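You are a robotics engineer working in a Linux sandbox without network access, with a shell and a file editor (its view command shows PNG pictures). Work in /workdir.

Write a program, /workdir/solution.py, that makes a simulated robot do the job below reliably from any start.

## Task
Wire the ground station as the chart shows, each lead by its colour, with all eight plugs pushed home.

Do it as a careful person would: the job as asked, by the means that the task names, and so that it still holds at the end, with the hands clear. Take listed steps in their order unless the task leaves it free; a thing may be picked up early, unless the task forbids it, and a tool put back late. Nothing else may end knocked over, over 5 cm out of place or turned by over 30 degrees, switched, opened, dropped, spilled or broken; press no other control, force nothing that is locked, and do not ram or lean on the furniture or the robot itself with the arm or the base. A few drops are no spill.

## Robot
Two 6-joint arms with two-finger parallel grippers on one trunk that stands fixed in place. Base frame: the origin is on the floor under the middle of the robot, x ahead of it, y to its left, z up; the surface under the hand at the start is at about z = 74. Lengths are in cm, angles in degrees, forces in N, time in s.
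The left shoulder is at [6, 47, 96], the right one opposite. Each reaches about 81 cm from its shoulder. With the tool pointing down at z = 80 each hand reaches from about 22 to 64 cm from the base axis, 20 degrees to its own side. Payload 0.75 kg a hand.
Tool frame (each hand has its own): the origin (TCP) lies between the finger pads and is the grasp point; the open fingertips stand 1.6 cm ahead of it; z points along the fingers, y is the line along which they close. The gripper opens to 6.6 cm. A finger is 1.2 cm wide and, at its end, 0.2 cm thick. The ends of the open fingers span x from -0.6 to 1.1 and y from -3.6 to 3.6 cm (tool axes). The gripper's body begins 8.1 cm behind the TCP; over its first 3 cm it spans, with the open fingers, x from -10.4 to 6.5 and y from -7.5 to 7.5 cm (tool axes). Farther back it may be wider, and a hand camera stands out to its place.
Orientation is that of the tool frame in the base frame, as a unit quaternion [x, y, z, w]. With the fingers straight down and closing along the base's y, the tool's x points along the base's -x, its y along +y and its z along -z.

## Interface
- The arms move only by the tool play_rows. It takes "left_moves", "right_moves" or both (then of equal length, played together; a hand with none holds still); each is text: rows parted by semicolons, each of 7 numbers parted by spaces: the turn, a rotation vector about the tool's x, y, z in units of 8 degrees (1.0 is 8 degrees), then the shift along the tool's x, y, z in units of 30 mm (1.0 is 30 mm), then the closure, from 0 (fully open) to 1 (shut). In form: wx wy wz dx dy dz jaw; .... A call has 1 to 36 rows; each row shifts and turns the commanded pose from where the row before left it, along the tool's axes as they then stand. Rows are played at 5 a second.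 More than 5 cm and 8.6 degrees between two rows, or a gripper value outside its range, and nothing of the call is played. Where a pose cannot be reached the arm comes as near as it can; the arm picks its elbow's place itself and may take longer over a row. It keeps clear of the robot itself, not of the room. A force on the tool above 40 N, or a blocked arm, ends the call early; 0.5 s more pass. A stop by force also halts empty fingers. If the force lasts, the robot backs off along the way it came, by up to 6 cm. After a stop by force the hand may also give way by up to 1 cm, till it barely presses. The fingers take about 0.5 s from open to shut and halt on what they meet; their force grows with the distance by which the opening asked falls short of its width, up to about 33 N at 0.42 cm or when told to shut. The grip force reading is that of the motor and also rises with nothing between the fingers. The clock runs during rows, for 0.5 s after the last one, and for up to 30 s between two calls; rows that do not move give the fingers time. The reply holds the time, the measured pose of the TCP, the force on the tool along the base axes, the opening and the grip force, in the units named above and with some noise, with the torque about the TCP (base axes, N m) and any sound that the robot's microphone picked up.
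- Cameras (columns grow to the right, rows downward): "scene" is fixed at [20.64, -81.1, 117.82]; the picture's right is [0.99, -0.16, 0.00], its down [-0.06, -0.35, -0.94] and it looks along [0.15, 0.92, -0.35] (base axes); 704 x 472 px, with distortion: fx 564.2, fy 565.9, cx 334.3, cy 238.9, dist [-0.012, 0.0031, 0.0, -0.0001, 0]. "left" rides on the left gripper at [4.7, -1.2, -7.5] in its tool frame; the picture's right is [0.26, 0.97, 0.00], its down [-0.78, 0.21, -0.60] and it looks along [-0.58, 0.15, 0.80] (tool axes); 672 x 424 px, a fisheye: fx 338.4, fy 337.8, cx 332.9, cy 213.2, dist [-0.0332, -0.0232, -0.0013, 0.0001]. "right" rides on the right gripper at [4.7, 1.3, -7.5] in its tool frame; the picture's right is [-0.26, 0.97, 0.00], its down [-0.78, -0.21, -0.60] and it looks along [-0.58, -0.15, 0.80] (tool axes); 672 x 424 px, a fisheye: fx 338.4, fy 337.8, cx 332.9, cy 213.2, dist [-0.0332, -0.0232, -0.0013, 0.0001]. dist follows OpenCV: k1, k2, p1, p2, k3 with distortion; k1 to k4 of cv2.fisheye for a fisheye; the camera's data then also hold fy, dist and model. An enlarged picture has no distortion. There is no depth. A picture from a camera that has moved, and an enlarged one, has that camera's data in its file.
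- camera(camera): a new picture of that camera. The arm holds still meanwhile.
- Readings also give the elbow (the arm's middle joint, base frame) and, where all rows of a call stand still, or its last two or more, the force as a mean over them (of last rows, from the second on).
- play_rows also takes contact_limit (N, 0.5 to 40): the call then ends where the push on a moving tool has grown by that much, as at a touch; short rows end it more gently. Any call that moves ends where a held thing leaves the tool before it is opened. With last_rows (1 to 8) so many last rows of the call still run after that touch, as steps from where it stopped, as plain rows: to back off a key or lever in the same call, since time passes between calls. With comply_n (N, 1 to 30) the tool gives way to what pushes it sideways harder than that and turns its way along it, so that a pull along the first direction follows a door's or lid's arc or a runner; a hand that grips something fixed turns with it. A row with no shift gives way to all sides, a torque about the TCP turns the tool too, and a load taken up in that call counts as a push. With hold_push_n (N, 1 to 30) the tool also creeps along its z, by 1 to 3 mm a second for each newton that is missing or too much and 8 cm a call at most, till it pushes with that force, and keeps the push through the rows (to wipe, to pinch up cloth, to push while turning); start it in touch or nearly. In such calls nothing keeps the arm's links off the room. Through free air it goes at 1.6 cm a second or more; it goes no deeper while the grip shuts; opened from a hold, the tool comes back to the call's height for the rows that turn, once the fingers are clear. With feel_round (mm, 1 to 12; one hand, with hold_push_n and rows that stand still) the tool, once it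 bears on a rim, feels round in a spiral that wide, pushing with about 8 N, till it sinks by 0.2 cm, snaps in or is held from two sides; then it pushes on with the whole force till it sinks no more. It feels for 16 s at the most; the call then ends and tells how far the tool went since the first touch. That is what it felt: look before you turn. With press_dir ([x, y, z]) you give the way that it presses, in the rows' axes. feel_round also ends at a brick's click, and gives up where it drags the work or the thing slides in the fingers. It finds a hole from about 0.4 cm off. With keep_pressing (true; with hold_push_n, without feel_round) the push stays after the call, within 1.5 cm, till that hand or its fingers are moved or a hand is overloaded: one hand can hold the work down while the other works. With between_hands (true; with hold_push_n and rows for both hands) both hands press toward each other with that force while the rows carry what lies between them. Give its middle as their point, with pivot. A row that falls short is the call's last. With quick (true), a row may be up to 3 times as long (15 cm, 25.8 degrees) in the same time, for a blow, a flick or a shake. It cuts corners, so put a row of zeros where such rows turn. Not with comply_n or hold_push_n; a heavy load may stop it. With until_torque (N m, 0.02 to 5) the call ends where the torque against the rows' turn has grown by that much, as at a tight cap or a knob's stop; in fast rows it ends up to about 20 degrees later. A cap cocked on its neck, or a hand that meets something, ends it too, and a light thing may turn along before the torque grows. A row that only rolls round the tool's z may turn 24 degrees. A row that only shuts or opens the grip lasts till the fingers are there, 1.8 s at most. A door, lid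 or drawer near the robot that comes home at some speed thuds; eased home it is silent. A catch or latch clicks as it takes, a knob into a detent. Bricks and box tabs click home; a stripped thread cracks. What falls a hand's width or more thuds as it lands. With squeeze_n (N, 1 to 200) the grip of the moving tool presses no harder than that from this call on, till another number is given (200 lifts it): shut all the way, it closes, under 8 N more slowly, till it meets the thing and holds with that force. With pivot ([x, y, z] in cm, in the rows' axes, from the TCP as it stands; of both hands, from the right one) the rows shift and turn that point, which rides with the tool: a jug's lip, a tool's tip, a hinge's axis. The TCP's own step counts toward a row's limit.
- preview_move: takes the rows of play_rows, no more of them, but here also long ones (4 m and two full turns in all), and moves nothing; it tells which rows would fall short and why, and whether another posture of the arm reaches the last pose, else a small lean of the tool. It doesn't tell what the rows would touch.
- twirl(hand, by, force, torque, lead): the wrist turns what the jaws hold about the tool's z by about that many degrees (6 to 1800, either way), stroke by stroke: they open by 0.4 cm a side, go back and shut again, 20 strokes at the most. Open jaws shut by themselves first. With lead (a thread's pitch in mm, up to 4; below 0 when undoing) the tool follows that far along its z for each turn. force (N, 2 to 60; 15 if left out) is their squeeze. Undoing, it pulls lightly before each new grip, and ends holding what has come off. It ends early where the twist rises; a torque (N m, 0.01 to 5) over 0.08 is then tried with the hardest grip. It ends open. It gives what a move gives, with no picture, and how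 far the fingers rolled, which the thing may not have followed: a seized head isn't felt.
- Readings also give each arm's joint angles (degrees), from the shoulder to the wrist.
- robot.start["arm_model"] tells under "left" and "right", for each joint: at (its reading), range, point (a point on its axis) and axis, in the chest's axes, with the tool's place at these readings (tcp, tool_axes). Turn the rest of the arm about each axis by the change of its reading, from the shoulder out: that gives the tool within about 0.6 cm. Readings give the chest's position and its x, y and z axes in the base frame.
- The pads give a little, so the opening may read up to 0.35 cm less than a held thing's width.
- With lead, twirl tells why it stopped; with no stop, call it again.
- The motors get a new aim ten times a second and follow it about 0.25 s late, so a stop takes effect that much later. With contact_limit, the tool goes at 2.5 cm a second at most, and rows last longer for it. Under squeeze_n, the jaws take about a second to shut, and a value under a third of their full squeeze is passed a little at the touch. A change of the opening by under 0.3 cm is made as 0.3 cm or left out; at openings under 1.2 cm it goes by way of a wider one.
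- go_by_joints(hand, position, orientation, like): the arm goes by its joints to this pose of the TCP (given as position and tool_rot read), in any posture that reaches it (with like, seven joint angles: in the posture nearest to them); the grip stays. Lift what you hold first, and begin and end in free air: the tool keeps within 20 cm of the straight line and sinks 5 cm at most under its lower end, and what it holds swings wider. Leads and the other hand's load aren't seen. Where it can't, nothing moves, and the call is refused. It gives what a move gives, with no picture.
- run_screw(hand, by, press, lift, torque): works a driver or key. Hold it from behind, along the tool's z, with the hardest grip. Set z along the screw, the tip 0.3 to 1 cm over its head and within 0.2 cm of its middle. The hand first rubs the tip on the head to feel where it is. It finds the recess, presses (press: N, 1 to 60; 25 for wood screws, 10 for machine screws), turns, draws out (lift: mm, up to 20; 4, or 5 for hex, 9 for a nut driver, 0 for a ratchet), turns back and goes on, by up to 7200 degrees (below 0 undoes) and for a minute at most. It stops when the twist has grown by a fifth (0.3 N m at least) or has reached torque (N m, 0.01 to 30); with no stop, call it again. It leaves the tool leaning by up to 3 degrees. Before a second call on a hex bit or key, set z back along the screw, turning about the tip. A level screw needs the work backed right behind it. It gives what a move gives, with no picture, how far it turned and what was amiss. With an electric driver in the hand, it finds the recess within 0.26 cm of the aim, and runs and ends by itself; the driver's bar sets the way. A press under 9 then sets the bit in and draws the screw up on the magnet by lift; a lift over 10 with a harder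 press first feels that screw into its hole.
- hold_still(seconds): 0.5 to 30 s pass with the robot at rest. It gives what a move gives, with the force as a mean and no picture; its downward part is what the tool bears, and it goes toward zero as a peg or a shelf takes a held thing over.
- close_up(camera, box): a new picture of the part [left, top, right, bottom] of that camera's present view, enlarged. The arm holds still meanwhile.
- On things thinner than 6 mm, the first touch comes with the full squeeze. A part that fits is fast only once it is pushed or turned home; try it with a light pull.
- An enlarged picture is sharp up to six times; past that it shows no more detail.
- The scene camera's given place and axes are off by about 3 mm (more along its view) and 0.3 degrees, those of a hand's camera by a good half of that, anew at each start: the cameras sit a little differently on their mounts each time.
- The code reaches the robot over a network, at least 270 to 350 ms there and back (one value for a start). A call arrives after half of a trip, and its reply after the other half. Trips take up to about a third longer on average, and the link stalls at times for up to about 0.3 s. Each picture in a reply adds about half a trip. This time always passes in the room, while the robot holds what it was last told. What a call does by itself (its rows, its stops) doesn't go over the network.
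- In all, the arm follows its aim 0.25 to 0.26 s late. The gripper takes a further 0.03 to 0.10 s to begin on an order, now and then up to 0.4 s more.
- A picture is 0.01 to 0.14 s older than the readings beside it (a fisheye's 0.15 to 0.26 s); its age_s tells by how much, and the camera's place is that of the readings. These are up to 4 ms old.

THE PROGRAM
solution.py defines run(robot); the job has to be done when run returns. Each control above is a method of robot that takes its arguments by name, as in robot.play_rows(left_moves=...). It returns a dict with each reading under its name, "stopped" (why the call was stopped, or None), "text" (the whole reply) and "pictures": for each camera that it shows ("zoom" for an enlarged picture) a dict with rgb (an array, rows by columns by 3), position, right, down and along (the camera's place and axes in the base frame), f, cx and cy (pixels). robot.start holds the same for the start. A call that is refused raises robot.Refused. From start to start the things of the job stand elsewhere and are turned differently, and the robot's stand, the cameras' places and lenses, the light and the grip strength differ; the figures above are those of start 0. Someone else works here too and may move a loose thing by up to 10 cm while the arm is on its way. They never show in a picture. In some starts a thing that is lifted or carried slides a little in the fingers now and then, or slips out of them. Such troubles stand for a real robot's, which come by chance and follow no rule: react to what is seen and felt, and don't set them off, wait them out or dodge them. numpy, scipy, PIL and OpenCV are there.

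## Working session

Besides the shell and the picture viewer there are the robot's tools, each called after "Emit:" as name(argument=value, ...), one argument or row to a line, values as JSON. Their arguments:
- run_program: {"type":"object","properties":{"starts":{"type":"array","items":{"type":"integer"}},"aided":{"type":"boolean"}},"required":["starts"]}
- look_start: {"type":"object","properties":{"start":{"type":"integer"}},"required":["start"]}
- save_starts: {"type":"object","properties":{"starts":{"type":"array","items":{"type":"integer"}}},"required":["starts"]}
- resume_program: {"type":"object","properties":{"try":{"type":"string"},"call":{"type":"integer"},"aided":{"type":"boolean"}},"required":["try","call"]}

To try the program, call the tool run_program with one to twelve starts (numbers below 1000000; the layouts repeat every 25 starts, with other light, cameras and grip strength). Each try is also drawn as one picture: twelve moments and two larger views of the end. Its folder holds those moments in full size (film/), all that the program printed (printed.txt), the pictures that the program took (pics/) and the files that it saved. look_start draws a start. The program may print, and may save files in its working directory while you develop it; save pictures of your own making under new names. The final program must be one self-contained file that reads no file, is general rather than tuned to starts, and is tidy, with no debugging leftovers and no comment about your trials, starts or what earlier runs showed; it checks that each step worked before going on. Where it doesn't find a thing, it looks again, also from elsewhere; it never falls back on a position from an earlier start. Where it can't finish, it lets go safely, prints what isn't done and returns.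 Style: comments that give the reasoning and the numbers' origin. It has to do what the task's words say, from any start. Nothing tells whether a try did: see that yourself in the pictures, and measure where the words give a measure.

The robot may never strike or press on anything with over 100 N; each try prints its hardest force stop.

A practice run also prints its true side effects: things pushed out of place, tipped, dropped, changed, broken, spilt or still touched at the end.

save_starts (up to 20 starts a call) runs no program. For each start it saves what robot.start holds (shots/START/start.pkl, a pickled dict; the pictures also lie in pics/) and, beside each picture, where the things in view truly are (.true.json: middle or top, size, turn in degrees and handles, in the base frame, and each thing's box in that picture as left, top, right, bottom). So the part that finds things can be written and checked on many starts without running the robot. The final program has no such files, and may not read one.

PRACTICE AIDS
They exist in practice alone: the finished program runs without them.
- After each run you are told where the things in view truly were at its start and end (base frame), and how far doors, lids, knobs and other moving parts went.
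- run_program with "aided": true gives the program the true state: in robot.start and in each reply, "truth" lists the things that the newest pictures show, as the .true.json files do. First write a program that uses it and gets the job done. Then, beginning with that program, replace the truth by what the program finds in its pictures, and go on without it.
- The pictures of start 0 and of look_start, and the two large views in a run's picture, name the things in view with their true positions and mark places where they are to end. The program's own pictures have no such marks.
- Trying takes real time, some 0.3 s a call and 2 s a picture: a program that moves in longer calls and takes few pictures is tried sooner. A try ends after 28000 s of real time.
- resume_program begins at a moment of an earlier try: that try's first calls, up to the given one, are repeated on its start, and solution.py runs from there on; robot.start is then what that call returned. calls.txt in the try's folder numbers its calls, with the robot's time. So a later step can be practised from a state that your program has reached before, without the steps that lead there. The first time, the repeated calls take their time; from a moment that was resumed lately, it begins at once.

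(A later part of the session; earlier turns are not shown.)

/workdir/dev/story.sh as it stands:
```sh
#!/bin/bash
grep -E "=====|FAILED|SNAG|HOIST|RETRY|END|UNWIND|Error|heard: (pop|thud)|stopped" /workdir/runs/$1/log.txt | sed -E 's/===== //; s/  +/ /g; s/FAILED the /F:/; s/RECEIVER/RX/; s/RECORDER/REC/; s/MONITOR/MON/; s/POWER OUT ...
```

Emit:
run_program(
  starts=[1041,1066,1091,1116,1046,1071,1096,1121,1032,1057,1042,1045],
)

```text
start 1041: the program ran to its end; ended at 2240 s after 989 calls; force stops 1, the hardest at 40 N; side effects: none; picture: runs/038_start1041/film.png
truly, at the start (base frame, cm): power lead middle [28.8, 4.0, 74.4]; power plug middle [40.5, 4.0, 74.7], turned -108.0 degrees; power plug middle [38.9, -3.0, 74.7], turned -109.0 degrees; power lead middle [35.7, 8.2, 74.3]; power plug middle [43.5, 17.4, 74.7], turned -57.0 degrees; power plug middle [47.3, 11.3, 74.7], turned -58.0 degrees; video lead middle [27.5, -15.3, 74.3]; video plug middle [38.1, -9.2, 74.7], turned -77.0 degrees; video plug middle [39.7, -16.3, 74.7], turned -78.0 degrees; video lead middle [27.3, -25.8, 74.3]; video plug middle [38.9, -22.0, 74.7], turned -89.0 degrees; video plug middle [39.0, -29.2, 74.7], turned -89.0 degrees; propeller carton middle [42.0, 36.0, 74.9], turned -6.0 degrees; brown pizza-style box right front ear middle [32.6, 46.4, 74.1], turned to -0.0 degrees (shut 90.0, open 0.0); brown pizza-style box right side middle [41.8, 46.4, 74.1], turned to 0.0 degrees (shut 90.0, open 0.0)
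truly, at the end (base frame, cm): power lead middle [39.4, 3.9, 76.6]; power plug middle [49.3, 11.6, 78.4], turned -90.0 degrees; power plug middle [49.2, 4.2, 78.4], turned -91.0 degrees; power lead middle [42.4, 4.4, 78.7]; power plug middle [49.3, 16.4, 78.4], turned 91.0 degrees; power plug middle [49.3, -8.6, 78.4], turned 89.0 degrees; video lead middle [41.4, -11.3, 77.1]; video plug middle [49.5, -22.2, 78.4], turned -91.0 degrees; video plug middle [49.5, -0.6, 78.4], turned -90.0 degrees; video lead middle [38.2, -20.6, 76.1]; video plug middle [49.5, -14.6, 78.4], turned -90.0 degrees; video plug middle [49.5, -27.0, 78.4], turned -90.0 degrees; propeller carton middle [42.0, 36.0, 74.9], turned -6.0 degrees; brown pizza-style box right front ear middle [32.6, 46.4, 74.1], turned to -0.0 degrees (shut 90.0, open 0.0); brown pizza-style box right side middle [41.8, 46.4, 74.1], turned to 0.0 degrees (shut 90.0, open 0.0); brown pizza-style box front wall middle [32.8, 57.5, 74.1], turned to -0.0 degrees (shut 90.0, open 0.0)
truly, parts that move: brown pizza-style box right front ear turns from 90 (shut) to 0 (open) degrees: -0 at the start, -0 to -0 on the way, -0 at the end; brown pizza-style box right side turns from 90 (shut) to 0 (open) degrees: 0 at the start, 0 to 0 on the way, 0 at the end; brown pizza-style box wall top turns from 90 (shut) to 0 (open) degrees: -0 at the start, -0 to -0 on the way, -0 at the end; brown pizza-style box right back ear turns from 90 (shut) to 0 (open) degrees: 0 at the start, 0 to 0 on the way, 0 at the end; brown pizza-style box front wall turns from 90 (shut) to 0 (open) degrees: -0 at the start, -0 to -0 on the way, -0 at the end; brown pizza-style box inner wall turns from 90 (shut) to 0 (open) degrees: -0 at the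 start, -0 to -0 on the way, -0 at the end; brown pizza-style box right lid wing turns from 90 (shut) to 0 (open) degrees: 0 at the start, 0 to 0 on the way, 0 at the end; brown pizza-style box left front ear turns from 90 (shut) to 0 (open) degrees: -0 at the start, -0 to -0 on the way, -0 at the end

start 1066: the program ran to its end; ended at 1144 s after 512 calls; force stops 1, the hardest at 40 N; side effects: none; picture: runs/038_start1066/film.png
truly, at the start (base frame, cm): power lead middle [28.8, 4.0, 74.4]; power plug middle [40.5, 4.0, 74.7], turned -108.0 degrees; power plug middle [38.9, -3.0, 74.7], turned -109.0 degrees; power lead middle [35.7, 8.2, 74.3]; power plug middle [43.5, 17.4, 74.7], turned -57.0 degrees; power plug middle [47.3, 11.3, 74.7], turned -58.0 degrees; video lead middle [27.5, -15.3, 74.3]; video plug middle [38.1, -9.2, 74.7], turned -77.0 degrees; video plug middle [39.7, -16.3, 74.7], turned -78.0 degrees; video lead middle [27.3, -25.8, 74.3]; video plug middle [38.9, -22.0, 74.7], turned -89.0 degrees; video plug middle [39.0, -29.2, 74.7], turned -89.0 degrees; propeller carton middle [42.0, 36.0, 74.9], turned -6.0 degrees
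truly, at the end (base frame, cm): power lead middle [39.0, 7.2, 76.2]; power plug middle [49.3, 4.2, 78.4], turned -90.0 degrees; power plug middle [49.2, 11.6, 78.4], turned -89.0 degrees; power lead middle [42.2, 3.6, 77.3]; power plug middle [49.3, 16.4, 78.4], turned -89.0 degrees; power plug middle [49.3, -8.6, 78.5], turned 90.0 degrees; video lead middle [41.2, -11.4, 77.0]; video plug middle [49.5, -22.2, 78.4], turned -91.0 degrees; video plug middle [49.5, -0.6, 78.4], turned -89.0 degrees; video lead middle [38.2, -20.9, 76.2]; video plug middle [49.5, -14.6, 78.4], turned -90.0 degrees; video plug middle [49.5, -27.0, 78.4], turned -90.0 degrees; propeller carton middle [42.0, 36.0, 74.9], turned -6.0 degrees; brown pizza-style box right front ear middle [32.6, 46.4, 74.1], turned to -0.0 degrees (shut 90.0, open 0.0); brown pizza-style box right side middle [41.8, 46.4, 74.1], turned to 0.0 degrees (shut 90.0, open 0.0); brown pizza-style box wall top middle [30.0, 57.5, 74.1], turned to -0.0 degrees (shut 90.0, open 0.0)
truly, parts that move: brown pizza-style box right front ear turns from 90 (shut) to 0 (open) degrees: -0 at the start, -0 to -0 on the way, -0 at the end; brown pizza-style box right side turns from 90 (shut) to 0 (open) degrees: 0 at the start, 0 to 0 on the way, 0 at the end; brown pizza-style box wall top turns from 90 (shut) to 0 (open) degrees: -0 at the start, -0 to -0 on the way, -0 at the end; brown pizza-style box right back ear turns from 90 (shut) to 0 (open) degrees: 0 at the start, 0 to 0 on the way, 0 at the end; brown pizza-style box right lid wing turns from 90 (shut) to 0 (open) degrees: 0 at the start, 0 to 0 on the way, 0 at the end

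start 1091: the program ran to its end; ended at 2300 s after 995 calls; force stops 2, the hardest at 40 N; side effects: none; picture: runs/038_start1091/film.png
truly, at the start (base frame, cm): power lead middle [28.8, 4.0, 74.4]; power plug middle [40.5, 4.0, 74.7], turned -108.0 degrees; power plug middle [38.9, -3.0, 74.7], turned -109.0 degrees; power lead middle [35.7, 8.2, 74.3]; power plug middle [43.5, 17.4, 74.7], turned -57.0 degrees; power plug middle [47.3, 11.3, 74.7], turned -58.0 degrees; video lead middle [27.5, -15.3, 74.3]; video plug middle [38.1, -9.2, 74.7], turned -77.0 degrees; video plug middle [39.7, -16.3, 74.7], turned -78.0 degrees; video lead middle [27.3, -25.8, 74.3]; video plug middle [38.9, -22.0, 74.7], turned -89.0 degrees; video plug middle [39.0, -29.2, 74.7], turned -89.0 degrees; propeller carton middle [42.0, 36.0, 74.9], turned -6.0 degrees
truly, at the end (base frame, cm): power lead middle [38.4, 7.3, 76.3]; power plug middle [49.3, 11.6, 78.4], turned -90.0 degrees; power plug middle [49.3, 4.2, 78.4], turned -90.0 degrees; power lead middle [44.2, 3.0, 78.2]; power plug middle [49.2, 16.4, 78.4], turned 90.0 degrees; power plug middle [49.2, -8.6, 78.4], turned 89.0 degrees; video lead middle [39.2, -11.3, 76.5]; video plug middle [49.5, -0.6, 78.4], turned -90.0 degrees; video plug middle [49.5, -22.2, 78.4], turned -90.0 degrees; video lead middle [38.6, -22.2, 76.2]; video plug middle [49.5, -14.6, 78.4], turned -90.0 degrees; video plug middle [49.5, -27.0, 78.4], turned -90.0 degrees; propeller carton middle [42.0, 36.0, 74.9], turned -6.0 degrees; brown pizza-style box right front ear middle [32.6, 46.4, 74.1], turned to -0.0 degrees (shut 90.0, open 0.0); brown pizza-style box right side middle [41.8, 46.4,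 74.1], turned to 0.0 degrees (shut 90.0, open 0.0); brown pizza-style box wall top middle [30.0, 57.5, 74.1], turned to -0.0 degrees (shut 90.0, open 0.0)
truly, parts that move: brown pizza-style box right front ear turns from 90 (shut) to 0 (open) degrees: -0 at the start, -0 to -0 on the way, -0 at the end; brown pizza-style box right side turns from 90 (shut) to 0 (open) degrees: 0 at the start, 0 to 0 on the way, 0 at the end; brown pizza-style box wall top turns from 90 (shut) to 0 (open) degrees: -0 at the start, -0 to -0 on the way, -0 at the end; brown pizza-style box right back ear turns from 90 (shut) to 0 (open) degrees: 0 at the start, 0 to 0 on the way, 0 at the end; brown pizza-style box right lid wing turns from 90 (shut) to 0 (open) degrees: 0 at the start, 0 to 0 on the way, 0 at the end

start 1116: the program ran to its end; ended at 2393 s after 1022 calls; force stops 1, the hardest at 40 N; side effects: none; picture: runs/038_start1116/film.png
truly, at the start (base frame, cm): power lead middle [28.8, 4.0, 74.4]; power plug middle [40.5, 4.0, 74.7], turned -108.0 degrees; power plug middle [38.9, -3.0, 74.7], turned -109.0 degrees; power lead middle [35.7, 8.2, 74.3]; power plug middle [43.5, 17.4, 74.7], turned -57.0 degrees; power plug middle [47.3, 11.3, 74.7], turned -58.0 degrees; video lead middle [27.5, -15.3, 74.3]; video plug middle [38.1, -9.2, 74.7], turned -77.0 degrees; video plug middle [39.7, -16.3, 74.7], turned -78.0 degrees; video lead middle [27.3, -25.8, 74.3]; video plug middle [38.9, -22.0, 74.7], turned -89.0 degrees; video plug middle [39.0, -29.2, 74.7], turned -89.0 degrees; propeller carton middle [42.0, 36.0, 74.9], turned -6.0 degrees; wiring chart middle [75.5, -7.5, 87.3], turned -75.0 degrees; brown pizza-style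 box right front ear middle [32.6, 46.4, 74.1], turned to -0.0 degrees (shut 90.0, open 0.0)
truly, at the end (base frame, cm): power lead middle [38.1, 7.4, 76.3]; power plug middle [49.3, 11.6, 78.4], turned -89.0 degrees; power plug middle [49.3, 4.2, 78.4], turned -90.0 degrees; power lead middle [45.3, 2.7, 76.8]; power plug middle [49.3, 16.4, 78.5], turned -90.0 degrees; power plug middle [49.3, -8.6, 78.4], turned 90.0 degrees; video lead middle [45.6, -9.2, 77.4]; video plug middle [49.4, -22.2, 78.4], turned 92.0 degrees; video plug middle [49.5, -0.6, 78.4], turned -91.0 degrees; video lead middle [38.4, -19.8, 76.0]; video plug middle [49.5, -14.6, 78.4], turned -90.0 degrees; video plug middle [49.5, -27.0, 78.4], turned -91.0 degrees; propeller carton middle [42.0, 36.0, 74.9], turned -6.0 degrees; brown pizza-style box right front ear middle [32.6, 46.4, 74.1], turned to -0.0 degrees (shut 90.0, open 0.0); brown pizza-style box right side middle [41.8, 46.4, 74.1], turned to 0.0 degrees (shut 90.0, open 0.0); brown pizza-style box front wall middle [32.8, 57.5, 74.1], turned to -0.0 degrees (shut 90.0, open 0.0)
truly, parts that move: brown pizza-style box right front ear turns from 90 (shut) to 0 (open) degrees: -0 at the start, -0 to -0 on the way, -0 at the end; brown pizza-style box right side turns from 90 (shut) to 0 (open) degrees: 0 at the start, 0 to 0 on the way, 0 at the end; brown pizza-style box wall top turns from 90 (shut) to 0 (open) degrees: -0 at the start, -0 to -0 on the way, -0 at the end; brown pizza-style box right back ear turns from 90 (shut) to 0 (open) degrees: 0 at the start, 0 to 0 on the way, 0 at the end; brown pizza-style box front wall turns from 90 (shut) to 0 (open) degrees: -0 at the start, -0 to -0 on the way, -0 at the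 end; brown pizza-style box right lid wing turns from 90 (shut) to 0 (open) degrees: 0 at the start, 0 to 0 on the way, 0 at the end

start 1046: the program ran to its end; ended at 1000 s after 498 calls; force stops 1, the hardest at 40 N; side effects: none; picture: runs/038_start1046/film.png
truly, at the start (base frame, cm): power lead middle [30.2, 5.2, 74.4]; power plug middle [42.7, 8.4, 74.7], turned -93.0 degrees; power plug middle [40.5, 2.5, 74.7], turned -80.0 degrees; power lead middle [27.5, 13.6, 74.3]; power plug middle [37.8, 19.8, 74.7], turned -76.0 degrees; power plug middle [39.5, 12.8, 74.7], turned -76.0 degrees; video lead middle [31.8, -3.5, 74.4]; video plug middle [43.4, -5.1, 74.7], turned -116.0 degrees; video plug middle [41.2, -12.0, 74.7], turned -118.0 degrees; video lead middle [34.0, -26.1, 74.3]; video plug middle [44.2, -19.2, 74.7], turned -73.0 degrees; video plug middle [46.3, -26.1, 74.7], turned -73.0 degrees; propeller carton middle [42.0, 36.0, 74.9], turned -6.0 degrees; brown pizza-style box right front ear middle [32.6, 46.4, 74.1], turned to -0.0 degrees (shut 90.0, open 0.0)
truly, at the end (base frame, cm): power lead middle [38.2, 8.6, 76.9]; power plug middle [49.3, 4.2, 78.4], turned 90.0 degrees; power plug middle [49.3, 11.6, 78.4], turned 90.0 degrees; power lead middle [39.7, 3.9, 76.9]; power plug middle [49.3, 16.4, 78.4], turned -90.0 degrees; power plug middle [49.3, -8.6, 78.4], turned -91.0 degrees; video lead middle [39.1, -11.3, 76.4]; video plug middle [49.5, -0.6, 78.4], turned -90.0 degrees; video plug middle [49.5, -22.2, 78.4], turned -90.0 degrees; video lead middle [38.2, -20.9, 76.2]; video plug middle [49.5, -14.6, 78.4], turned -90.0 degrees; video plug middle [49.5, -27.0, 78.4], turned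 -90.0 degrees; propeller carton middle [42.0, 36.0, 74.9], turned -6.0 degrees; brown pizza-style box right front ear middle [32.6, 46.4, 74.1], turned to -0.0 degrees (shut 90.0, open 0.0); brown pizza-style box right side middle [41.8, 46.4, 74.1], turned to 0.0 degrees (shut 90.0, open 0.0); brown pizza-style box wall top middle [30.0, 57.5, 74.1], turned to -0.0 degrees (shut 90.0, open 0.0)
truly, parts that move: brown pizza-style box right front ear turns from 90 (shut) to 0 (open) degrees: -0 at the start, -0 to -0 on the way, -0 at the end; brown pizza-style box right side turns from 90 (shut) to 0 (open) degrees: 0 at the start, 0 to 0 on the way, 0 at the end; brown pizza-style box wall top turns from 90 (shut) to 0 (open) degrees: -0 at the start, -0 to -0 on the way, -0 at the end; brown pizza-style box right back ear turns from 90 (shut) to 0 (open) degrees: 0 at the start, 0 to 0 on the way, 0 at the end; brown pizza-style box right lid wing turns from 90 (shut) to 0 (open) degrees: 0 at the start, 0 to 0 on the way, 0 at the end; brown pizza-style box front wall turns from 90 (shut) to 0 (open) degrees: -0 at the start, -0 to -0 on the way, -0 at the end; brown pizza-style box inner wall turns from 90 (shut) to 0 (open) degrees: -0 at the start, -0 to -0 on the way, -0 at the end

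start 1071: the program ran to its end; ended at 1129 s after 515 calls; force stops 1, the hardest at 40 N; side effects: none; picture: runs/038_start1071/film.png
truly, at the start (base frame, cm): power lead middle [30.2, 5.2, 74.4]; power plug middle [42.7, 8.4, 74.7], turned -93.0 degrees; power plug middle [40.5, 2.5, 74.7], turned -80.0 degrees; power lead middle [27.5, 13.6, 74.3]; power plug middle [37.8, 19.8, 74.7], turned -76.0 degrees; power plug middle [39.5, 12.8, 74.7], turned -76.0 degrees; video lead middle [31.8, -3.5, 74.4]; video plug middle [43.4, -5.1, 74.7], turned -116.0 degrees; video plug middle [41.2, -12.0, 74.7], turned -118.0 degrees; video lead middle [34.0, -26.1, 74.3]; video plug middle [44.2, -19.2, 74.7], turned -73.0 degrees; video plug middle [46.3, -26.1, 74.7], turned -73.0 degrees; propeller carton middle [42.0, 36.0, 74.9], turned -6.0 degrees
truly, at the end (base frame, cm): power lead middle [43.9, 4.7, 78.0]; power plug middle [49.2, 11.5, 78.4], turned -88.0 degrees; power plug middle [49.3, 4.2, 78.4], turned -87.0 degrees; power lead middle [42.9, 2.9, 78.0]; power plug middle [49.2, 16.4, 78.5], turned 90.0 degrees; power plug middle [49.2, -8.5, 78.4], turned -93.0 degrees; video lead middle [40.0, -10.3, 76.7]; video plug middle [49.5, -0.6, 78.4], turned -91.0 degrees; video plug middle [49.5, -22.2, 78.4], turned -90.0 degrees; video lead middle [38.2, -20.9, 76.2]; video plug middle [49.5, -14.6, 78.4], turned -90.0 degrees; video plug middle [49.5, -27.0, 78.4], turned -90.0 degrees; propeller carton middle [42.0, 36.0, 74.9], turned -6.0 degrees; brown pizza-style box right front ear middle [32.6, 46.4, 74.1], turned to -0.0 degrees (shut 90.0, open 0.0); brown pizza-style box right side middle [41.8, 46.4,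 74.1], turned to 0.0 degrees (shut 90.0, open 0.0); brown pizza-style box wall top middle [30.0, 57.5, 74.1], turned to -0.0 degrees (shut 90.0, open 0.0)
truly, parts that move: brown pizza-style box right front ear turns from 90 (shut) to 0 (open) degrees: -0 at the start, -0 to -0 on the way, -0 at the end; brown pizza-style box right side turns from 90 (shut) to 0 (open) degrees: 0 at the start, 0 to 0 on the way, 0 at the end; brown pizza-style box wall top turns from 90 (shut) to 0 (open) degrees: -0 at the start, -0 to -0 on the way, -0 at the end; brown pizza-style box right back ear turns from 90 (shut) to 0 (open) degrees: 0 at the start, 0 to 0 on the way, 0 at the end; brown pizza-style box front wall turns from 90 (shut) to 0 (open) degrees: -0 at the start, -0 to -0 on the way, -0 at the end

start 1096: the program ran to its end; ended at 903 s after 450 calls; force stops 0; side effects: none; picture: runs/038_start1096/film.png
truly, at the start (base frame, cm): power lead middle [30.2, 5.2, 74.4]; power plug middle [42.7, 8.4, 74.7], turned -93.0 degrees; power plug middle [40.5, 2.5, 74.7], turned -80.0 degrees; power lead middle [27.5, 13.6, 74.3]; power plug middle [37.8, 19.8, 74.7], turned -76.0 degrees; power plug middle [39.5, 12.8, 74.7], turned -76.0 degrees; video lead middle [31.8, -3.5, 74.4]; video plug middle [43.4, -5.1, 74.7], turned -116.0 degrees; video plug middle [41.2, -12.0, 74.7], turned -118.0 degrees; video lead middle [34.0, -26.1, 74.3]; video plug middle [44.2, -19.2, 74.7], turned -73.0 degrees; video plug middle [46.3, -26.1, 74.7], turned -73.0 degrees; propeller carton middle [42.0, 36.0, 74.9], turned -6.0 degrees; brown pizza-style box right front ear middle [32.6, 46.4, 74.1], turned to -0.0 degrees (shut 90.0,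 open 0.0); brown pizza-style box right side middle [41.8, 46.4, 74.1], turned to 0.0 degrees (shut 90.0, open 0.0)
truly, at the end (base frame, cm): power lead middle [39.9, 4.1, 76.2]; power plug middle [49.3, 11.6, 78.4], turned -90.0 degrees; power plug middle [49.3, 4.2, 78.4], turned -91.0 degrees; power lead middle [39.8, 3.5, 76.6]; power plug middle [49.2, 16.4, 78.4], turned -89.0 degrees; power plug middle [49.3, -8.6, 78.4], turned -90.0 degrees; video lead middle [39.2, -11.3, 76.3]; video plug middle [49.5, -0.6, 78.4], turned -90.0 degrees; video plug middle [49.5, -22.2, 78.4], turned -90.0 degrees; video lead middle [38.2, -21.0, 76.2]; video plug middle [49.5, -14.6, 78.4], turned -90.0 degrees; video plug middle [49.5, -27.0, 78.4], turned -90.0 degrees; propeller carton middle [42.0, 36.0, 74.9], turned -6.0 degrees; brown pizza-style box right front ear middle [32.6, 46.4, 74.1], turned to -0.0 degrees (shut 90.0, open 0.0); brown pizza-style box right side middle [41.8, 46.4, 74.1], turned to 0.0 degrees (shut 90.0, open 0.0); brown pizza-style box wall top middle [30.0, 57.5, 74.1], turned to -0.0 degrees (shut 90.0, open 0.0)
truly, parts that move: brown pizza-style box right front ear turns from 90 (shut) to 0 (open) degrees: -0 at the start, -0 to -0 on the way, -0 at the end; brown pizza-style box right side turns from 90 (shut) to 0 (open) degrees: 0 at the start, 0 to 0 on the way, 0 at the end; brown pizza-style box wall top turns from 90 (shut) to 0 (open) degrees: -0 at the start, -0 to -0 on the way, -0 at the end; brown pizza-style box right back ear turns from 90 (shut) to 0 (open) degrees: 0 at the start, 0 to 0 on the way, 0 at the end; brown pizza-style box right lid wing turns from 90 (shut) to 0 (open) degrees: 0 at the start, 0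 to 0 on the way, 0 at the end

start 1121: the program ran to its end; ended at 687 s after 343 calls; force stops 0; side effects: none; picture: runs/038_start1121/film.png
truly, at the start (base frame, cm): power lead middle [30.2, 5.2, 74.4]; power plug middle [42.7, 8.4, 74.7], turned -93.0 degrees; power plug middle [40.5, 2.5, 74.7], turned -80.0 degrees; power lead middle [27.5, 13.6, 74.3]; power plug middle [37.8, 19.8, 74.7], turned -76.0 degrees; power plug middle [39.5, 12.8, 74.7], turned -76.0 degrees; video lead middle [31.8, -3.5, 74.4]; video plug middle [43.4, -5.1, 74.7], turned -116.0 degrees; video plug middle [41.2, -12.0, 74.7], turned -118.0 degrees; video lead middle [34.0, -26.1, 74.3]; video plug middle [44.2, -19.2, 74.7], turned -73.0 degrees; video plug middle [46.3, -26.1, 74.7], turned -73.0 degrees
truly, at the end (base frame, cm): power lead middle [40.9, 2.5, 77.1]; power plug middle [49.3, 11.5, 78.4], turned -88.0 degrees; power plug middle [49.2, 4.2, 78.5], turned -90.0 degrees; power lead middle [39.8, 3.9, 76.5]; power plug middle [49.2, 16.4, 78.4], turned -90.0 degrees; power plug middle [49.3, -8.6, 78.5], turned -90.0 degrees; video lead middle [44.0, -9.1, 77.8]; video plug middle [49.5, -22.2, 78.4], turned -91.0 degrees; video plug middle [49.5, -0.6, 78.4], turned -89.0 degrees; video lead middle [38.2, -21.0, 76.2]; video plug middle [49.5, -14.6, 78.4], turned -90.0 degrees; video plug middle [49.5, -27.0, 78.4], turned -90.0 degrees; propeller carton middle [42.0, 36.0, 74.9], turned -6.0 degrees; brown pizza-style box right front ear middle [32.6, 46.4, 74.1], turned to -0.0 degrees (shut 90.0, open 0.0); brown pizza-style box right side middle [41.8, 46.4, 74.1], turned to 0.0 degrees (shut 90.0, open 0.0); brown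 pizza-style box wall top middle [30.0, 57.5, 74.1], turned to -0.0 degrees (shut 90.0, open 0.0)
truly, parts that move: brown pizza-style box right front ear turns from 90 (shut) to 0 (open) degrees: -0 at the start, -0 to -0 on the way, -0 at the end; brown pizza-style box right side turns from 90 (shut) to 0 (open) degrees: 0 at the start, 0 to 0 on the way, 0 at the end; brown pizza-style box wall top turns from 90 (shut) to 0 (open) degrees: -0 at the start, -0 to -0 on the way, -0 at the end; brown pizza-style box right back ear turns from 90 (shut) to 0 (open) degrees: 0 at the start, 0 to 0 on the way, 0 at the end

start 1032: the program ran to its end; ended at 1220 s after 565 calls; force stops 0; side effects: none; picture: runs/038_start1032/film.png
truly, at the start (base frame, cm): power lead middle [36.3, -13.4, 74.4]; power plug middle [45.8, -6.1, 74.7], turned -68.0 degrees; power plug middle [47.6, -11.2, 74.7], turned -61.0 degrees; power lead middle [34.5, 7.5, 74.3]; power plug middle [46.4, 5.1, 74.7], turned -118.0 degrees; power plug middle [42.9, -1.2, 74.7], turned -119.0 degrees; video lead middle [39.0, -19.5, 74.4]; video plug middle [52.0, -19.7, 74.7], turned -102.0 degrees; video plug middle [48.2, -26.2, 74.7], turned -102.0 degrees; video lead middle [31.2, -39.4, 74.3]; video plug middle [39.8, -30.7, 74.7], turned -62.0 degrees; video plug middle [43.2, -37.0, 74.7], turned -62.0 degrees; propeller carton middle [47.0, 26.0, 74.9], turned -6.0 degrees; brown pizza-style box right front ear middle [37.6, 36.4, 74.1], turned to -0.0 degrees (shut 90.0, open 0.0); brown pizza-style box right side middle [46.8, 36.4, 74.1], turned to 0.0 degrees (shut 90.0, open 0.0)
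truly, at the end (base frame, cm): power lead middle [46.7, -6.5, 76.6]; power plug middle [54.3, 1.6, 78.4], turned -89.0 degrees; power plug middle [54.3, -5.8, 78.5], turned -84.0 degrees; power lead middle [45.0, -6.9, 76.2]; power plug middle [54.3, 6.4, 78.4], turned -89.0 degrees; power plug middle [54.2, -18.6, 78.5], turned -89.0 degrees; video lead middle [44.3, -21.1, 76.1]; video plug middle [54.5, -10.6, 78.4], turned -90.0 degrees; video plug middle [54.5, -32.2, 78.4], turned -91.0 degrees; video lead middle [43.2, -31.0, 76.2]; video plug middle [54.5, -24.6, 78.4], turned -90.0 degrees; video plug middle [54.5, -37.0, 78.4], turned -90.0 degrees; brown pizza-style box right front ear middle [37.6, 36.4, 74.1], turned to -0.0 degrees (shut 90.0, open 0.0); brown pizza-style box inner wall middle [32.3, 47.5, 74.1], turned to -0.0 degrees (shut 90.0, open 0.0); brown pizza-style box wall top middle [35.0, 47.5, 74.1], turned to -0.0 degrees (shut 90.0, open 0.0); brown pizza-style box front wall middle [37.8, 47.5, 74.1], turned to -0.0 degrees (shut 90.0, open 0.0)
truly, parts that move: brown pizza-style box right front ear turns from 90 (shut) to 0 (open) degrees: -0 at the start, -0 to -0 on the way, -0 at the end; brown pizza-style box right side turns from 90 (shut) to 0 (open) degrees: 0 at the start, 0 to 0 on the way, 0 at the end; brown pizza-style box inner wall turns from 90 (shut) to 0 (open) degrees: -0 at the start, -0 to -0 on the way, -0 at the end; brown pizza-style box wall top turns from 90 (shut) to 0 (open) degrees: -0 at the start, -0 to -0 on the way, -0 at the end; brown pizza-style box front wall turns from 90 (shut) to 0 (open) degrees: -0 at the start, -0 to -0 on the way, -0 at the end; brown pizza-style box right back ear turns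 from 90 (shut) to 0 (open) degrees: 0 at the start, 0 to 0 on the way, 0 at the end; brown pizza-style box right lid wing turns from 90 (shut) to 0 (open) degrees: 0 at the start, 0 to 0 on the way, 0 at the end

start 1057: the program ran to its end; ended at 1265 s after 587 calls; force stops 0; side effects: none; picture: runs/038_start1057/film.png
truly, at the start (base frame, cm): power lead middle [36.3, -13.4, 74.4]; power plug middle [45.8, -6.1, 74.7], turned -68.0 degrees; power plug middle [47.6, -11.2, 74.7], turned -61.0 degrees; power lead middle [34.5, 7.5, 74.3]; power plug middle [46.4, 5.1, 74.7], turned -118.0 degrees; power plug middle [42.9, -1.2, 74.7], turned -119.0 degrees; video lead middle [39.0, -19.5, 74.4]; video plug middle [52.0, -19.7, 74.7], turned -102.0 degrees; video plug middle [48.2, -26.2, 74.7], turned -102.0 degrees; video lead middle [31.2, -39.4, 74.3]; video plug middle [39.8, -30.7, 74.7], turned -62.0 degrees; video plug middle [43.2, -37.0, 74.7], turned -62.0 degrees; propeller carton middle [47.0, 26.0, 74.9], turned -6.0 degrees
truly, at the end (base frame, cm): power lead middle [44.0, -4.8, 75.9]; power plug middle [54.3, 1.6, 78.4], turned -91.0 degrees; power plug middle [54.3, -5.8, 78.4], turned -90.0 degrees; power lead middle [45.0, -6.4, 76.6]; power plug middle [54.3, 6.4, 78.4], turned -89.0 degrees; power plug middle [54.3, -18.6, 78.4], turned -90.0 degrees; video lead middle [44.3, -20.8, 76.2]; video plug middle [54.5, -10.6, 78.4], turned -90.0 degrees; video plug middle [54.5, -32.2, 78.4], turned -90.0 degrees; video lead middle [43.2, -30.9, 76.2]; video plug middle [54.5, -24.6, 78.4], turned -90.0 degrees; video plug middle [54.5, -37.0, 78.4], turned -90.0 degrees; brown pizza-style box right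 front ear middle [37.6, 36.4, 74.1], turned to -0.0 degrees (shut 90.0, open 0.0); brown pizza-style box inner wall middle [32.3, 47.5, 74.1], turned to -0.0 degrees (shut 90.0, open 0.0); brown pizza-style box wall top middle [35.0, 47.5, 74.1], turned to -0.0 degrees (shut 90.0, open 0.0); brown pizza-style box front wall middle [37.8, 47.5, 74.1], turned to -0.0 degrees (shut 90.0, open 0.0)
truly, parts that move: brown pizza-style box right front ear turns from 90 (shut) to 0 (open) degrees: -0 at the start, -0 to -0 on the way, -0 at the end; brown pizza-style box inner wall turns from 90 (shut) to 0 (open) degrees: -0 at the start, -0 to -0 on the way, -0 at the end; brown pizza-style box wall top turns from 90 (shut) to 0 (open) degrees: -0 at the start, -0 to -0 on the way, -0 at the end; brown pizza-style box front wall turns from 90 (shut) to 0 (open) degrees: -0 at the start, -0 to -0 on the way, -0 at the end; brown pizza-style box right side turns from 90 (shut) to 0 (open) degrees: 0 at the start, 0 to 0 on the way, 0 at the end; brown pizza-style box right back ear turns from 90 (shut) to 0 (open) degrees: 0 at the start, 0 to 0 on the way, 0 at the end; brown pizza-style box right lid wing turns from 90 (shut) to 0 (open) degrees: 0 at the start, 0 to 0 on the way, 0 at the end

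start 1042: the program ran to its end; ended at 609 s after 313 calls; force stops 0; side effects: none; picture: runs/038_start1042/film.png
truly, at the start (base frame, cm): power lead middle [30.2, 5.0, 74.3]; power plug middle [42.1, 6.8, 74.7], turned -99.0 degrees; power plug middle [41.0, -0.3, 74.7], turned -99.0 degrees; power lead middle [31.7, 14.4, 74.3]; power plug middle [42.3, 20.1, 74.7], turned -79.0 degrees; power plug middle [43.7, 13.0, 74.7], turned -79.0 degrees; video lead middle [35.4, -10.9, 74.3]; video plug middle [47.2, -7.4, 74.7], turned -90.0 degrees; video plug middle [47.1, -14.6, 74.7], turned -91.0 degrees; video lead middle [34.1, -28.0, 74.3]; video plug middle [45.7, -24.2, 74.7], turned -89.0 degrees; video plug middle [45.9, -31.4, 74.7], turned -89.0 degrees; propeller carton middle [42.0, 36.0, 74.9], turned -6.0 degrees
truly, at the end (base frame, cm): power lead middle [38.9, 5.2, 76.9]; power plug middle [49.3, 11.6, 78.4], turned -91.0 degrees; power plug middle [49.3, 4.2, 78.4], turned -90.0 degrees; power lead middle [39.6, 4.1, 76.8]; power plug middle [49.3, 16.3, 78.4], turned -88.0 degrees; power plug middle [49.2, -8.6, 78.5], turned -91.0 degrees; video lead middle [41.2, -11.4, 77.0]; video plug middle [49.5, -22.2, 78.4], turned -90.0 degrees; video plug middle [49.5, -0.6, 78.4], turned -89.0 degrees; video lead middle [38.2, -20.5, 76.2]; video plug middle [49.5, -14.6, 78.4], turned -90.0 degrees; video plug middle [49.5, -27.0, 78.4], turned -90.0 degrees; propeller carton middle [42.0, 36.0, 74.9], turned -6.0 degrees; brown pizza-style box right side middle [41.8, 46.4, 74.1], turned to 0.0 degrees (shut 90.0, open 0.0); brown pizza-style box wall top middle [30.0, 57.5, 74.1], turned to -0.0 degrees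 (shut 90.0, open 0.0); brown pizza-style box front wall middle [32.8, 57.5, 74.1], turned to -0.0 degrees (shut 90.0, open 0.0)
truly, parts that move: brown pizza-style box right front ear turns from 90 (shut) to 0 (open) degrees: -0 at the start, -0 to -0 on the way, -0 at the end; brown pizza-style box right side turns from 90 (shut) to 0 (open) degrees: 0 at the start, 0 to 0 on the way, 0 at the end; brown pizza-style box wall top turns from 90 (shut) to 0 (open) degrees: -0 at the start, -0 to -0 on the way, -0 at the end; brown pizza-style box right back ear turns from 90 (shut) to 0 (open) degrees: 0 at the start, 0 to 0 on the way, 0 at the end; brown pizza-style box right lid wing turns from 90 (shut) to 0 (open) degrees: 0 at the start, 0 to 0 on the way, 0 at the end; brown pizza-style box front wall turns from 90 (shut) to 0 (open) degrees: -0 at the start, -0 to -0 on the way, -0 at the end

start 1045: the program ran to its end; ended at 640 s after 313 calls; force stops 0; side effects: none; picture: runs/038_start1045/film.png
truly, at the start (base frame, cm): power lead middle [30.6, 1.7, 74.3]; power plug middle [42.6, 3.0, 74.7], turned -101.0 degrees; power plug middle [41.2, -4.1, 74.7], turned -101.0 degrees; power lead middle [27.0, 13.7, 74.3]; power plug middle [38.9, 15.9, 74.7], turned -97.0 degrees; power plug middle [38.0, 8.7, 74.7], turned -97.0 degrees; video lead middle [31.9, -15.6, 74.3]; video plug middle [43.0, -10.5, 74.7], turned -82.0 degrees; video plug middle [44.0, -17.6, 74.7], turned -82.0 degrees; video lead middle [34.6, -32.1, 74.3]; video plug middle [42.4, -22.7, 74.7], turned -57.0 degrees; video plug middle [46.4, -28.7, 74.7], turned -57.0 degrees; propeller carton middle [42.0, 36.0, 74.9], turned -6.0 degrees
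truly, at the end (base frame, cm): power lead middle [38.7, 6.0, 77.6]; power plug middle [49.2, 4.2, 78.4], turned 5.0 degrees; power plug middle [49.3, 11.6, 78.4], turned -89.0 degrees; power lead middle [39.8, 3.9, 76.6]; power plug middle [49.2, 16.4, 78.5], turned -90.0 degrees; power plug middle [49.3, -8.6, 78.4], turned -90.0 degrees; video lead middle [41.2, -11.3, 77.0]; video plug middle [49.5, -22.2, 78.4], turned -90.0 degrees; video plug middle [49.5, -0.6, 78.4], turned -89.0 degrees; video lead middle [38.2, -20.6, 76.2]; video plug middle [49.5, -14.6, 78.4], turned -90.0 degrees; video plug middle [49.5, -27.0, 78.4], turned -90.0 degrees; propeller carton middle [42.0, 36.0, 74.9], turned -6.0 degrees; brown pizza-style box right front ear middle [32.6, 46.4, 74.1], turned to -0.0 degrees (shut 90.0, open 0.0); brown pizza-style box right side middle [41.8, 46.4, 74.1], turned to 0.0 degrees (shut 90.0, open 0.0); brown pizza-style box wall top middle [30.0, 57.5, 74.1], turned to -0.0 degrees (shut 90.0, open 0.0)
truly, parts that move: brown pizza-style box right front ear turns from 90 (shut) to 0 (open) degrees: -0 at the start, -0 to -0 on the way, -0 at the end; brown pizza-style box right side turns from 90 (shut) to 0 (open) degrees: 0 at the start, 0 to 0 on the way, 0 at the end; brown pizza-style box wall top turns from 90 (shut) to 0 (open) degrees: -0 at the start, -0 to -0 on the way, -0 at the end; brown pizza-style box right back ear turns from 90 (shut) to 0 (open) degrees: 0 at the start, 0 to 0 on the way, 0 at the end; brown pizza-style box right lid wing turns from 90 (shut) to 0 (open) degrees: 0 at the start, 0 to 0 on the way, 0 at the end; brown pizza-style box front wall turns from 90 (shut) to 0 (open) degrees: -0 at the start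, -0 to -0 on the way, -0 at the end; brown pizza-style box inner wall turns from 90 (shut) to 0 (open) degrees: -0 at the start, -0 to -0 on the way, -0 at the end
```

```bash
cd /workdir; for s in 1041 1066 1091 1116; do echo $s; dev/story.sh 038_start$s | cut -c1-1500; done; grep -c -E "=====|FAILED" runs/038_*/log.txt; sed -n 1,45p runs/038_start1041/log.txt | grep -v orient | cut -c1-220
```

```text
1041
[3] black [-3.2 16.5] L35 [-15. 6.];[22] red [-11. 7.2] L25 P B;[53] black [-11.2 11.5] L25 [-17. 4.5];[67] red [-11.6 2.4] L25 [-7. 9.];[81] white [-11.8 -23.7] R15 REC AV OUT;[115] yellow [-11.1 -11. ] R25 RX AV OUT;[147] white [-11.7 -16.4] R25 MON AV IN;[178] yellow [-11.7 -3.7] R15 REC AV IN;[210] black [-13.1 11.1] R25 MON DC IN;[243] red [-6.2 8.5] L35 RX DC IN;[246] F:fingers have no room;[249] yellow RX AV OUT R25 [-9. 3.];[260] pop;[282] black [-10. 15.5] L25 P A;[321] red [-5.9 8.8] R25 RX DC IN;[325] SNAG P B 0.99 0.66;[333] stopped in row 4 (Rhand): the held thing Lthe tool; th;[333] FAILED stopped in row 4 (Rhand): the held thing Lthe t;[335] yellow [-7.8 3.5] R25 RX AV OUT;[339] SNAG MON DC IN 0.0 0.95;[339] FAILED a cord stays over the plug;[342] black MON DC IN R25 [-7. -3.];[352] pop;[361] red [-10. 11.6] L15 RX DC IN;[392] black [-13. -2.1] R15 [-7. -3.];[407] yellow [-7.6 3.4] R35 RX AV OUT;[411] SNAG P A 0.72 0.85;[419] F:drag;[421] yellow [-12.9 1.7] R25 [ -9. -25.5];[435] black [-6.2 -3.5] R15 MON DC IN;[437] F:moved;[437] yellow [ -8.2 -25.5] R15 RX AV OUT;[467] black [-6.1 -4.1] R25 MON DC IN;[469] F:moved;[469] black P A L25 [-9. 21.];[481] pop;[483] HOIST [-8. 26. 41.];[492] black [-8.9 21.3] L25 P A;[525] black [-9.3 7.4] R35 MON DC IN;[530] SNAG RX DC IN 0.15 0.84;[538] F:drag;[540] black [-15.2 5.2] R25 MON DC IN;[544] SNAG RX DC IN 1.5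 0.0;[552] F:drag;[554] black [-11.3 0.1] L35 MON DC IN;[607] F:plug does not go in;[615] black [-15.8 3.2] L25 
1066
[3] black [-3.2 16.5] L35 [-15. 9.];[32] red [-11.7 7.7] L25 P B;[34] F:moved;[41] black [-12.2 10.4] L25 [-17. 6.];[44] F:moved;[51] black [-12.2 10.3] L15 [-17. 6.];[58] F:fingers missed the plug;[61] black [-12.2 10.3] R-25 [-21. 0.];[64] F:moved;[66] red [-11.7 2.2] L15 P B;[98] red [-12.3 5.8] L25 RX DC IN;[128] black [-7.3 22.3] L25 P A;[162] black [-8.1 5.9] L35 [-15. 6.];[176] white [-11.8 -23.6] R15 REC AV OUT;[210] black [-12.3 6.1] R0 [-17. 4.5];[224] yellow [-10.9 -10.8] R25 RX AV OUT;[256] white [-11.7 -16.4] R25 MON AV IN;[288] yellow [-11.4 -3.6] R15 REC AV IN;[323] black [-14.1 6.2] L25 MON DC IN;[350] STOP blocked;[351] RETRY;[370] STOP force;[371] RETRY;[392] STOP blocked;[393] RETRY;[411] STOP blocked;[412] RETRY;[415] F:plug does not go in;[423] black [-13.5 6. ] L35 MON DC IN;[425] F:moved;[425] black [-14. 6.9] R25 MON DC IN;[430] SNAG P A 0.65 0.64;[439] F:drag;[441] black [-16.3 4.1] L35 MON DC IN;[446] SNAG P A 0.21 2.26;[455] F:drag;[457] black [-14.2 0.6] R15 MON DC IN;[512] END 8;
1091
[3] black [-3.2 16.5] L35 [-15. 12.];[20] black [-13.4 12.9] L25 [-17. 4.5];[22] F:moved;[22] black [-14.1 12.9] L15 [-19. 1.5];[24] F:moved;[24] black [-13.4 12.9] R-25 [-19. 1.5];[37] F:drag;[40] black [-18.4 15. ] L0 [-17. 7.5];[53] F:drag;[57] red [-11.3 9.3] L25 P B;[89] red [-11.5 2.4] L25 RX DC IN;[121] white [-11.8 -23.7] R15 REC AV OUT;[155] yellow [-11.1 -11. ] R25 RX AV OUT;[161] STOP force;[161] FAILED STOP force;[164] yellow [-11.2 -11.1] R15 RX AV OUT;[195] white [-11.8 -16.4] R25 MON AV IN;[225] yellow [-11.5 -3.5] R15 REC AV IN;[258] black [-16.5 21.4] L25 MON DC IN;[261] F:moved;[261] black [-16.4 20.4] R35 MON DC IN;[274] F:socket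 is not where it should be;[282] black [-6.2 23.3] L0 [-11. 21.];[285] F:fingers have no room;[285] red P B L25 [-13. 25.5];[296] pop;[305] black [-22.3 21.7] L0 [-7. 21.];[319] black [-6.6 20.4] L35 [-7. 15.];[326] HOIST [-16. 26. 41.];[347] black [-18.4 16.2] R25 MON DC IN;[354] STOP force;[354] FAILED STOP force;[357] black [-18.5 16.1] R25 MON DC IN;[399] F:plug does not go in;[407] red [-12.2 25.7] L25 P B;[438] black [-18.5 1.4] L15 P A;[444] F:fingers missed the plug;[447] yellow RX AV OUT R15 [ -7. -27.];[458] pop;[469] black [-18.2 -0.3] R15 MON DC IN;[503] black [-7.5 3.8] R15 [-13. 4.5];[507] SNAG MON DC IN 0.67 1.63;[512] pop;[516] F:drag;[530] black MON DC IN R15 MONITOR DC IN;[536] F:socket is empty;[550] black [-14. -3.1] R15 MON DC IN;[586] black [-11. 2.6] R25 [-15. 4.5];[590] SNAG MON DC IN 0.65 0.44;[598] stopped 
1116
[3] black [-3.1 16.4] L35 [-15. 12.];[20] black [-13.1 12.7] L25 [-15. 6.];[22] F:moved;[22] white [-11.7 -23.6] R15 REC AV OUT;[59] black [-13.4 12.4] L15 [-19. 1.5];[62] F:moved;[62] black [-12.8 12.6] R-25 [-19. 1.5];[65] F:moved;[65] black [-13.4 12.8] L0 [-17. 4.5];[78] F:drag;[80] red [-11. 8.7] L25 [-15. 16.5];[94] red [-11.7 2.3] L25 RX DC IN;[126] yellow [-11.2 -10.9] R25 RX AV OUT;[152] snap | STOP force;[160] white [-11.7 -16.5] R25 MON AV IN;[191] yellow [-11.4 -3.1] R25 REC AV IN;[223] black [-9.4 14.1] L25 MON DC IN;[226] F:moved;[226] black [-9.6 13.6] R35 MON DC IN;[239] F:drag;[241] red [-13.6 17.2] L25 P B;[272] black [-7.2 22.4] L25 P A;[306] black [-9.6 8.7] R-25 [-21. 0.];[311] SNAG RX DC IN 0.23 1.35;[319] F:drag;[323] black [-14.7 7.3] L35 MON DC IN;[328] SNAG P A 0.85 1.8;[330] F:fingers missed the plug;[335] black [-13. 8.7] L25 MON DC IN;[339] SNAG RX DC IN 0.0 0.78;[339] FAILED a cord stays over the plug;[342]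 red RX DC IN L25 [-7. 27.];[351] pop;[360] black [-12.3 9.5] L-25 [-19. 4.5];[378] black [-22.1 8.7] R0 [-15. 6.];[391] F:drag;[393] black [-17.4 6.1] R15 MON DC IN;[445] F:plug does not go in;[453] black [-9.8 7.9] R15 MON DC IN;[457] SNAG RX AV OUT 0.54 1.26;[466] F:drag;[468] black [-13.3 6.9] R25 MON DC IN;[481] F:drag;[483] black [-16.2 4.8] L25 MON DC IN;[488] SNAG P A 1.15 0.32;[497] F:drag;[499] black [-11.7 6.3] R15 MON DC IN;[504] SNAG RX AV OUT 0.45 1.27;[513] F:drag;[527] red [-5.9 26.4] L25 RX DC IN;[594] black [-14.6 4.7] R25 MON
runs/038_start1032/log.txt:29
runs/038_start1041/log.txt:61
runs/038_start1042/log.txt:9
runs/038_start1045/log.txt:10
runs/038_start1046/log.txt:20
runs/038_start1057/log.txt:34
runs/038_start1066/log.txt:27
runs/038_start1071/log.txt:34
runs/038_start1091/log.txt:66
runs/038_start1096/log.txt:16
runs/038_start1116/log.txt:76
runs/038_start1121/log.txt:14
[0] station [50.15 -5.31 74.08] -0.0 (np.int64(271), np.float64(0.9678571428571429)) (np.int64(186), np.float64(0.9393939393939394))
[3] loose white(-12,-24,0:1.00) white(-12,-17,0:1.00) yellow(-11,-11,12:0.93) yellow(-13,-4,12:0.94) red(-12,2,-18:0.98) red(-10,9,-15:0.96) black(-3,17,36:0.82) black(-7,22,36:0.91)
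[3] order 44.7 red 2 ('POWER OUT B', np.float64(0.0)) [0. 0. 0. 0. 0. 0. 0. 0.] [0. 0. 0. 0. 0. 0. 1. 0.]
[3] relay 30.0
[3] ===== black [-3.2 16.5] left 35 [-15.   6.]
[8] loose white(-12,-24,0:0.69) white(-12,-17,0:0.69) yellow(-11,-11,12:0.69) yellow(-13,-4,12:0.69) red(-12,2,-18:0.69) red(-10,9,-15:0.69) black(-3,16,33:1.01) black(-7,22,33:1.16)
[10] plug [(80, 107), (10, 12), (3, 6)] [ 0.15  0.06 -0.05  1.44 -0.17 -0.15]
[10] lean 0 0 4.490258772597154
[11] down [-5.8  6.8  5.6] [ 0.14  0.01 -0.02]
[12] width 1.29
[20] loose white(-12,-24,0:0.69) white(-12,-16,-3:1.17) yellow(-11,-11,9:1.04) yellow(-13,-4,9:1.08) red(-12,3,153:0.82) black(-15,4,-180:0.68) red(-10,9,-15:0.69) black(-7,23,33:0.93)
[22] loose white(-13,-24,-3:0.78) white(-12,-16,-3:0.69) yellow(-11,-11,9:0.69) yellow(-13,-4,9:0.69) red(-12,2,-15:0.97) black(-14,4,-9:0.74) red(-11,7,-21:0.94) black(-7,23,33:0.69)
[22] order 24.2 red 7 ('POWER OUT B', np.float64(0.0)) [0. 0. 0. 0. 0. 0. 0. 0.] [0. 0. 0. 0. 0. 0. 0. 0.]
[22] ===== red [-11.    7.2] left 25 POWER OUT B
[24] loose white(-13,-24,-3:0.69) white(-12,-16,-3:0.69) yellow(-11,-11,12:1.04) yellow(-13,-4,9:1.16) red(-12,2,159:0.80) black(-15,3,-180:0.91) red(-11,7,-21:1.18) black(-7,23,36:1.18)
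[26] plug [(90, 106), (8, 16), (13, 13)] [-0.01  0.08 -0.18  2.05  3.   -0.57]
[26] lean 0 0 0.0
[27] down [-6.   9.   3.6] [0.1  0.01 0.11]
[28] width 1.29
[32] plug [(74, 105), (17, 17), (2, 8)] [ 0.06  0.05 -0.   -0.79 -5.12 -0.29]
[32] mouth ok [(25, 26), (34, 35)] [0.   0.02 0.02 0.03 0.   0.06]
[34] plug [(72, 106), (17, 17), (2, 8)] [ 0.02 -0.   -0.02 -0.42 -0.35 -0.18]
[34] mouth ok [(18, 18), (30, 30)] [-0.02  0.    0.    0.03  0.02  0.03]
[34] creep [-0.81  0.09  0.08] [-8.3  8.   1.7]
[35] creep [-0.59 -0.05  0.03] [-7.5  8.1  2.5]
[36] creep [-0.4  -0.01  0.07] [-8.7  8.2  1.7]
[37] creep [-0.22  0.06 -0.08] [-8.5  7.9  1.9]
[38] creep [-0.07 -0.06  0.08] [-8.6  7.9  2. ]
[39] push 2 [ 0.16 -0.02  0.01] [-11.    7.    1.8] [-0.2 -0.1 -0.3] [0. 0. 0.]
[40] push 4 [ 0.23 -0.01  0.01] [-12.7   9.    2.4] [-0.1  0.2 -0.4] [0. 0. 0.]
[41] push 6 [ 0.43 -0.02  0.02] [-14.8   8.3   3.5] [ 0.2  0.1 -0.4] [0. 0. 0.]
[42] push 8 [ 0.5  -0.02  0.04] [-17.3   7.4   4.3] [ 0.1 -0.1 -0.2] [0. 0. 0.]
[43] push 10 [ 0.55 -0.01  0.04] [-17.5   7.4   4.6] [ 0.1  0.1 -0. ] [ 0.6 -0.3  1.3]
[44] push 12 [ 0.6  -0.01  0.05] [-19.3   6.    1.8] [ 0.1  0.1 -0. ] [ 1.2 -1.2  1.2]
[45] TEXT heard: snap
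[45] push 14 [ 0.99 -0.01  0.03] [-21.7   7.3   0.8] [-0.3 -0.5 -0.1] [ 1.2 -1.2  1.2]
[51] mouth ok [(14, 19)] [ 0.02  0.02  0.02 -0.   -0.01  0.01]
```

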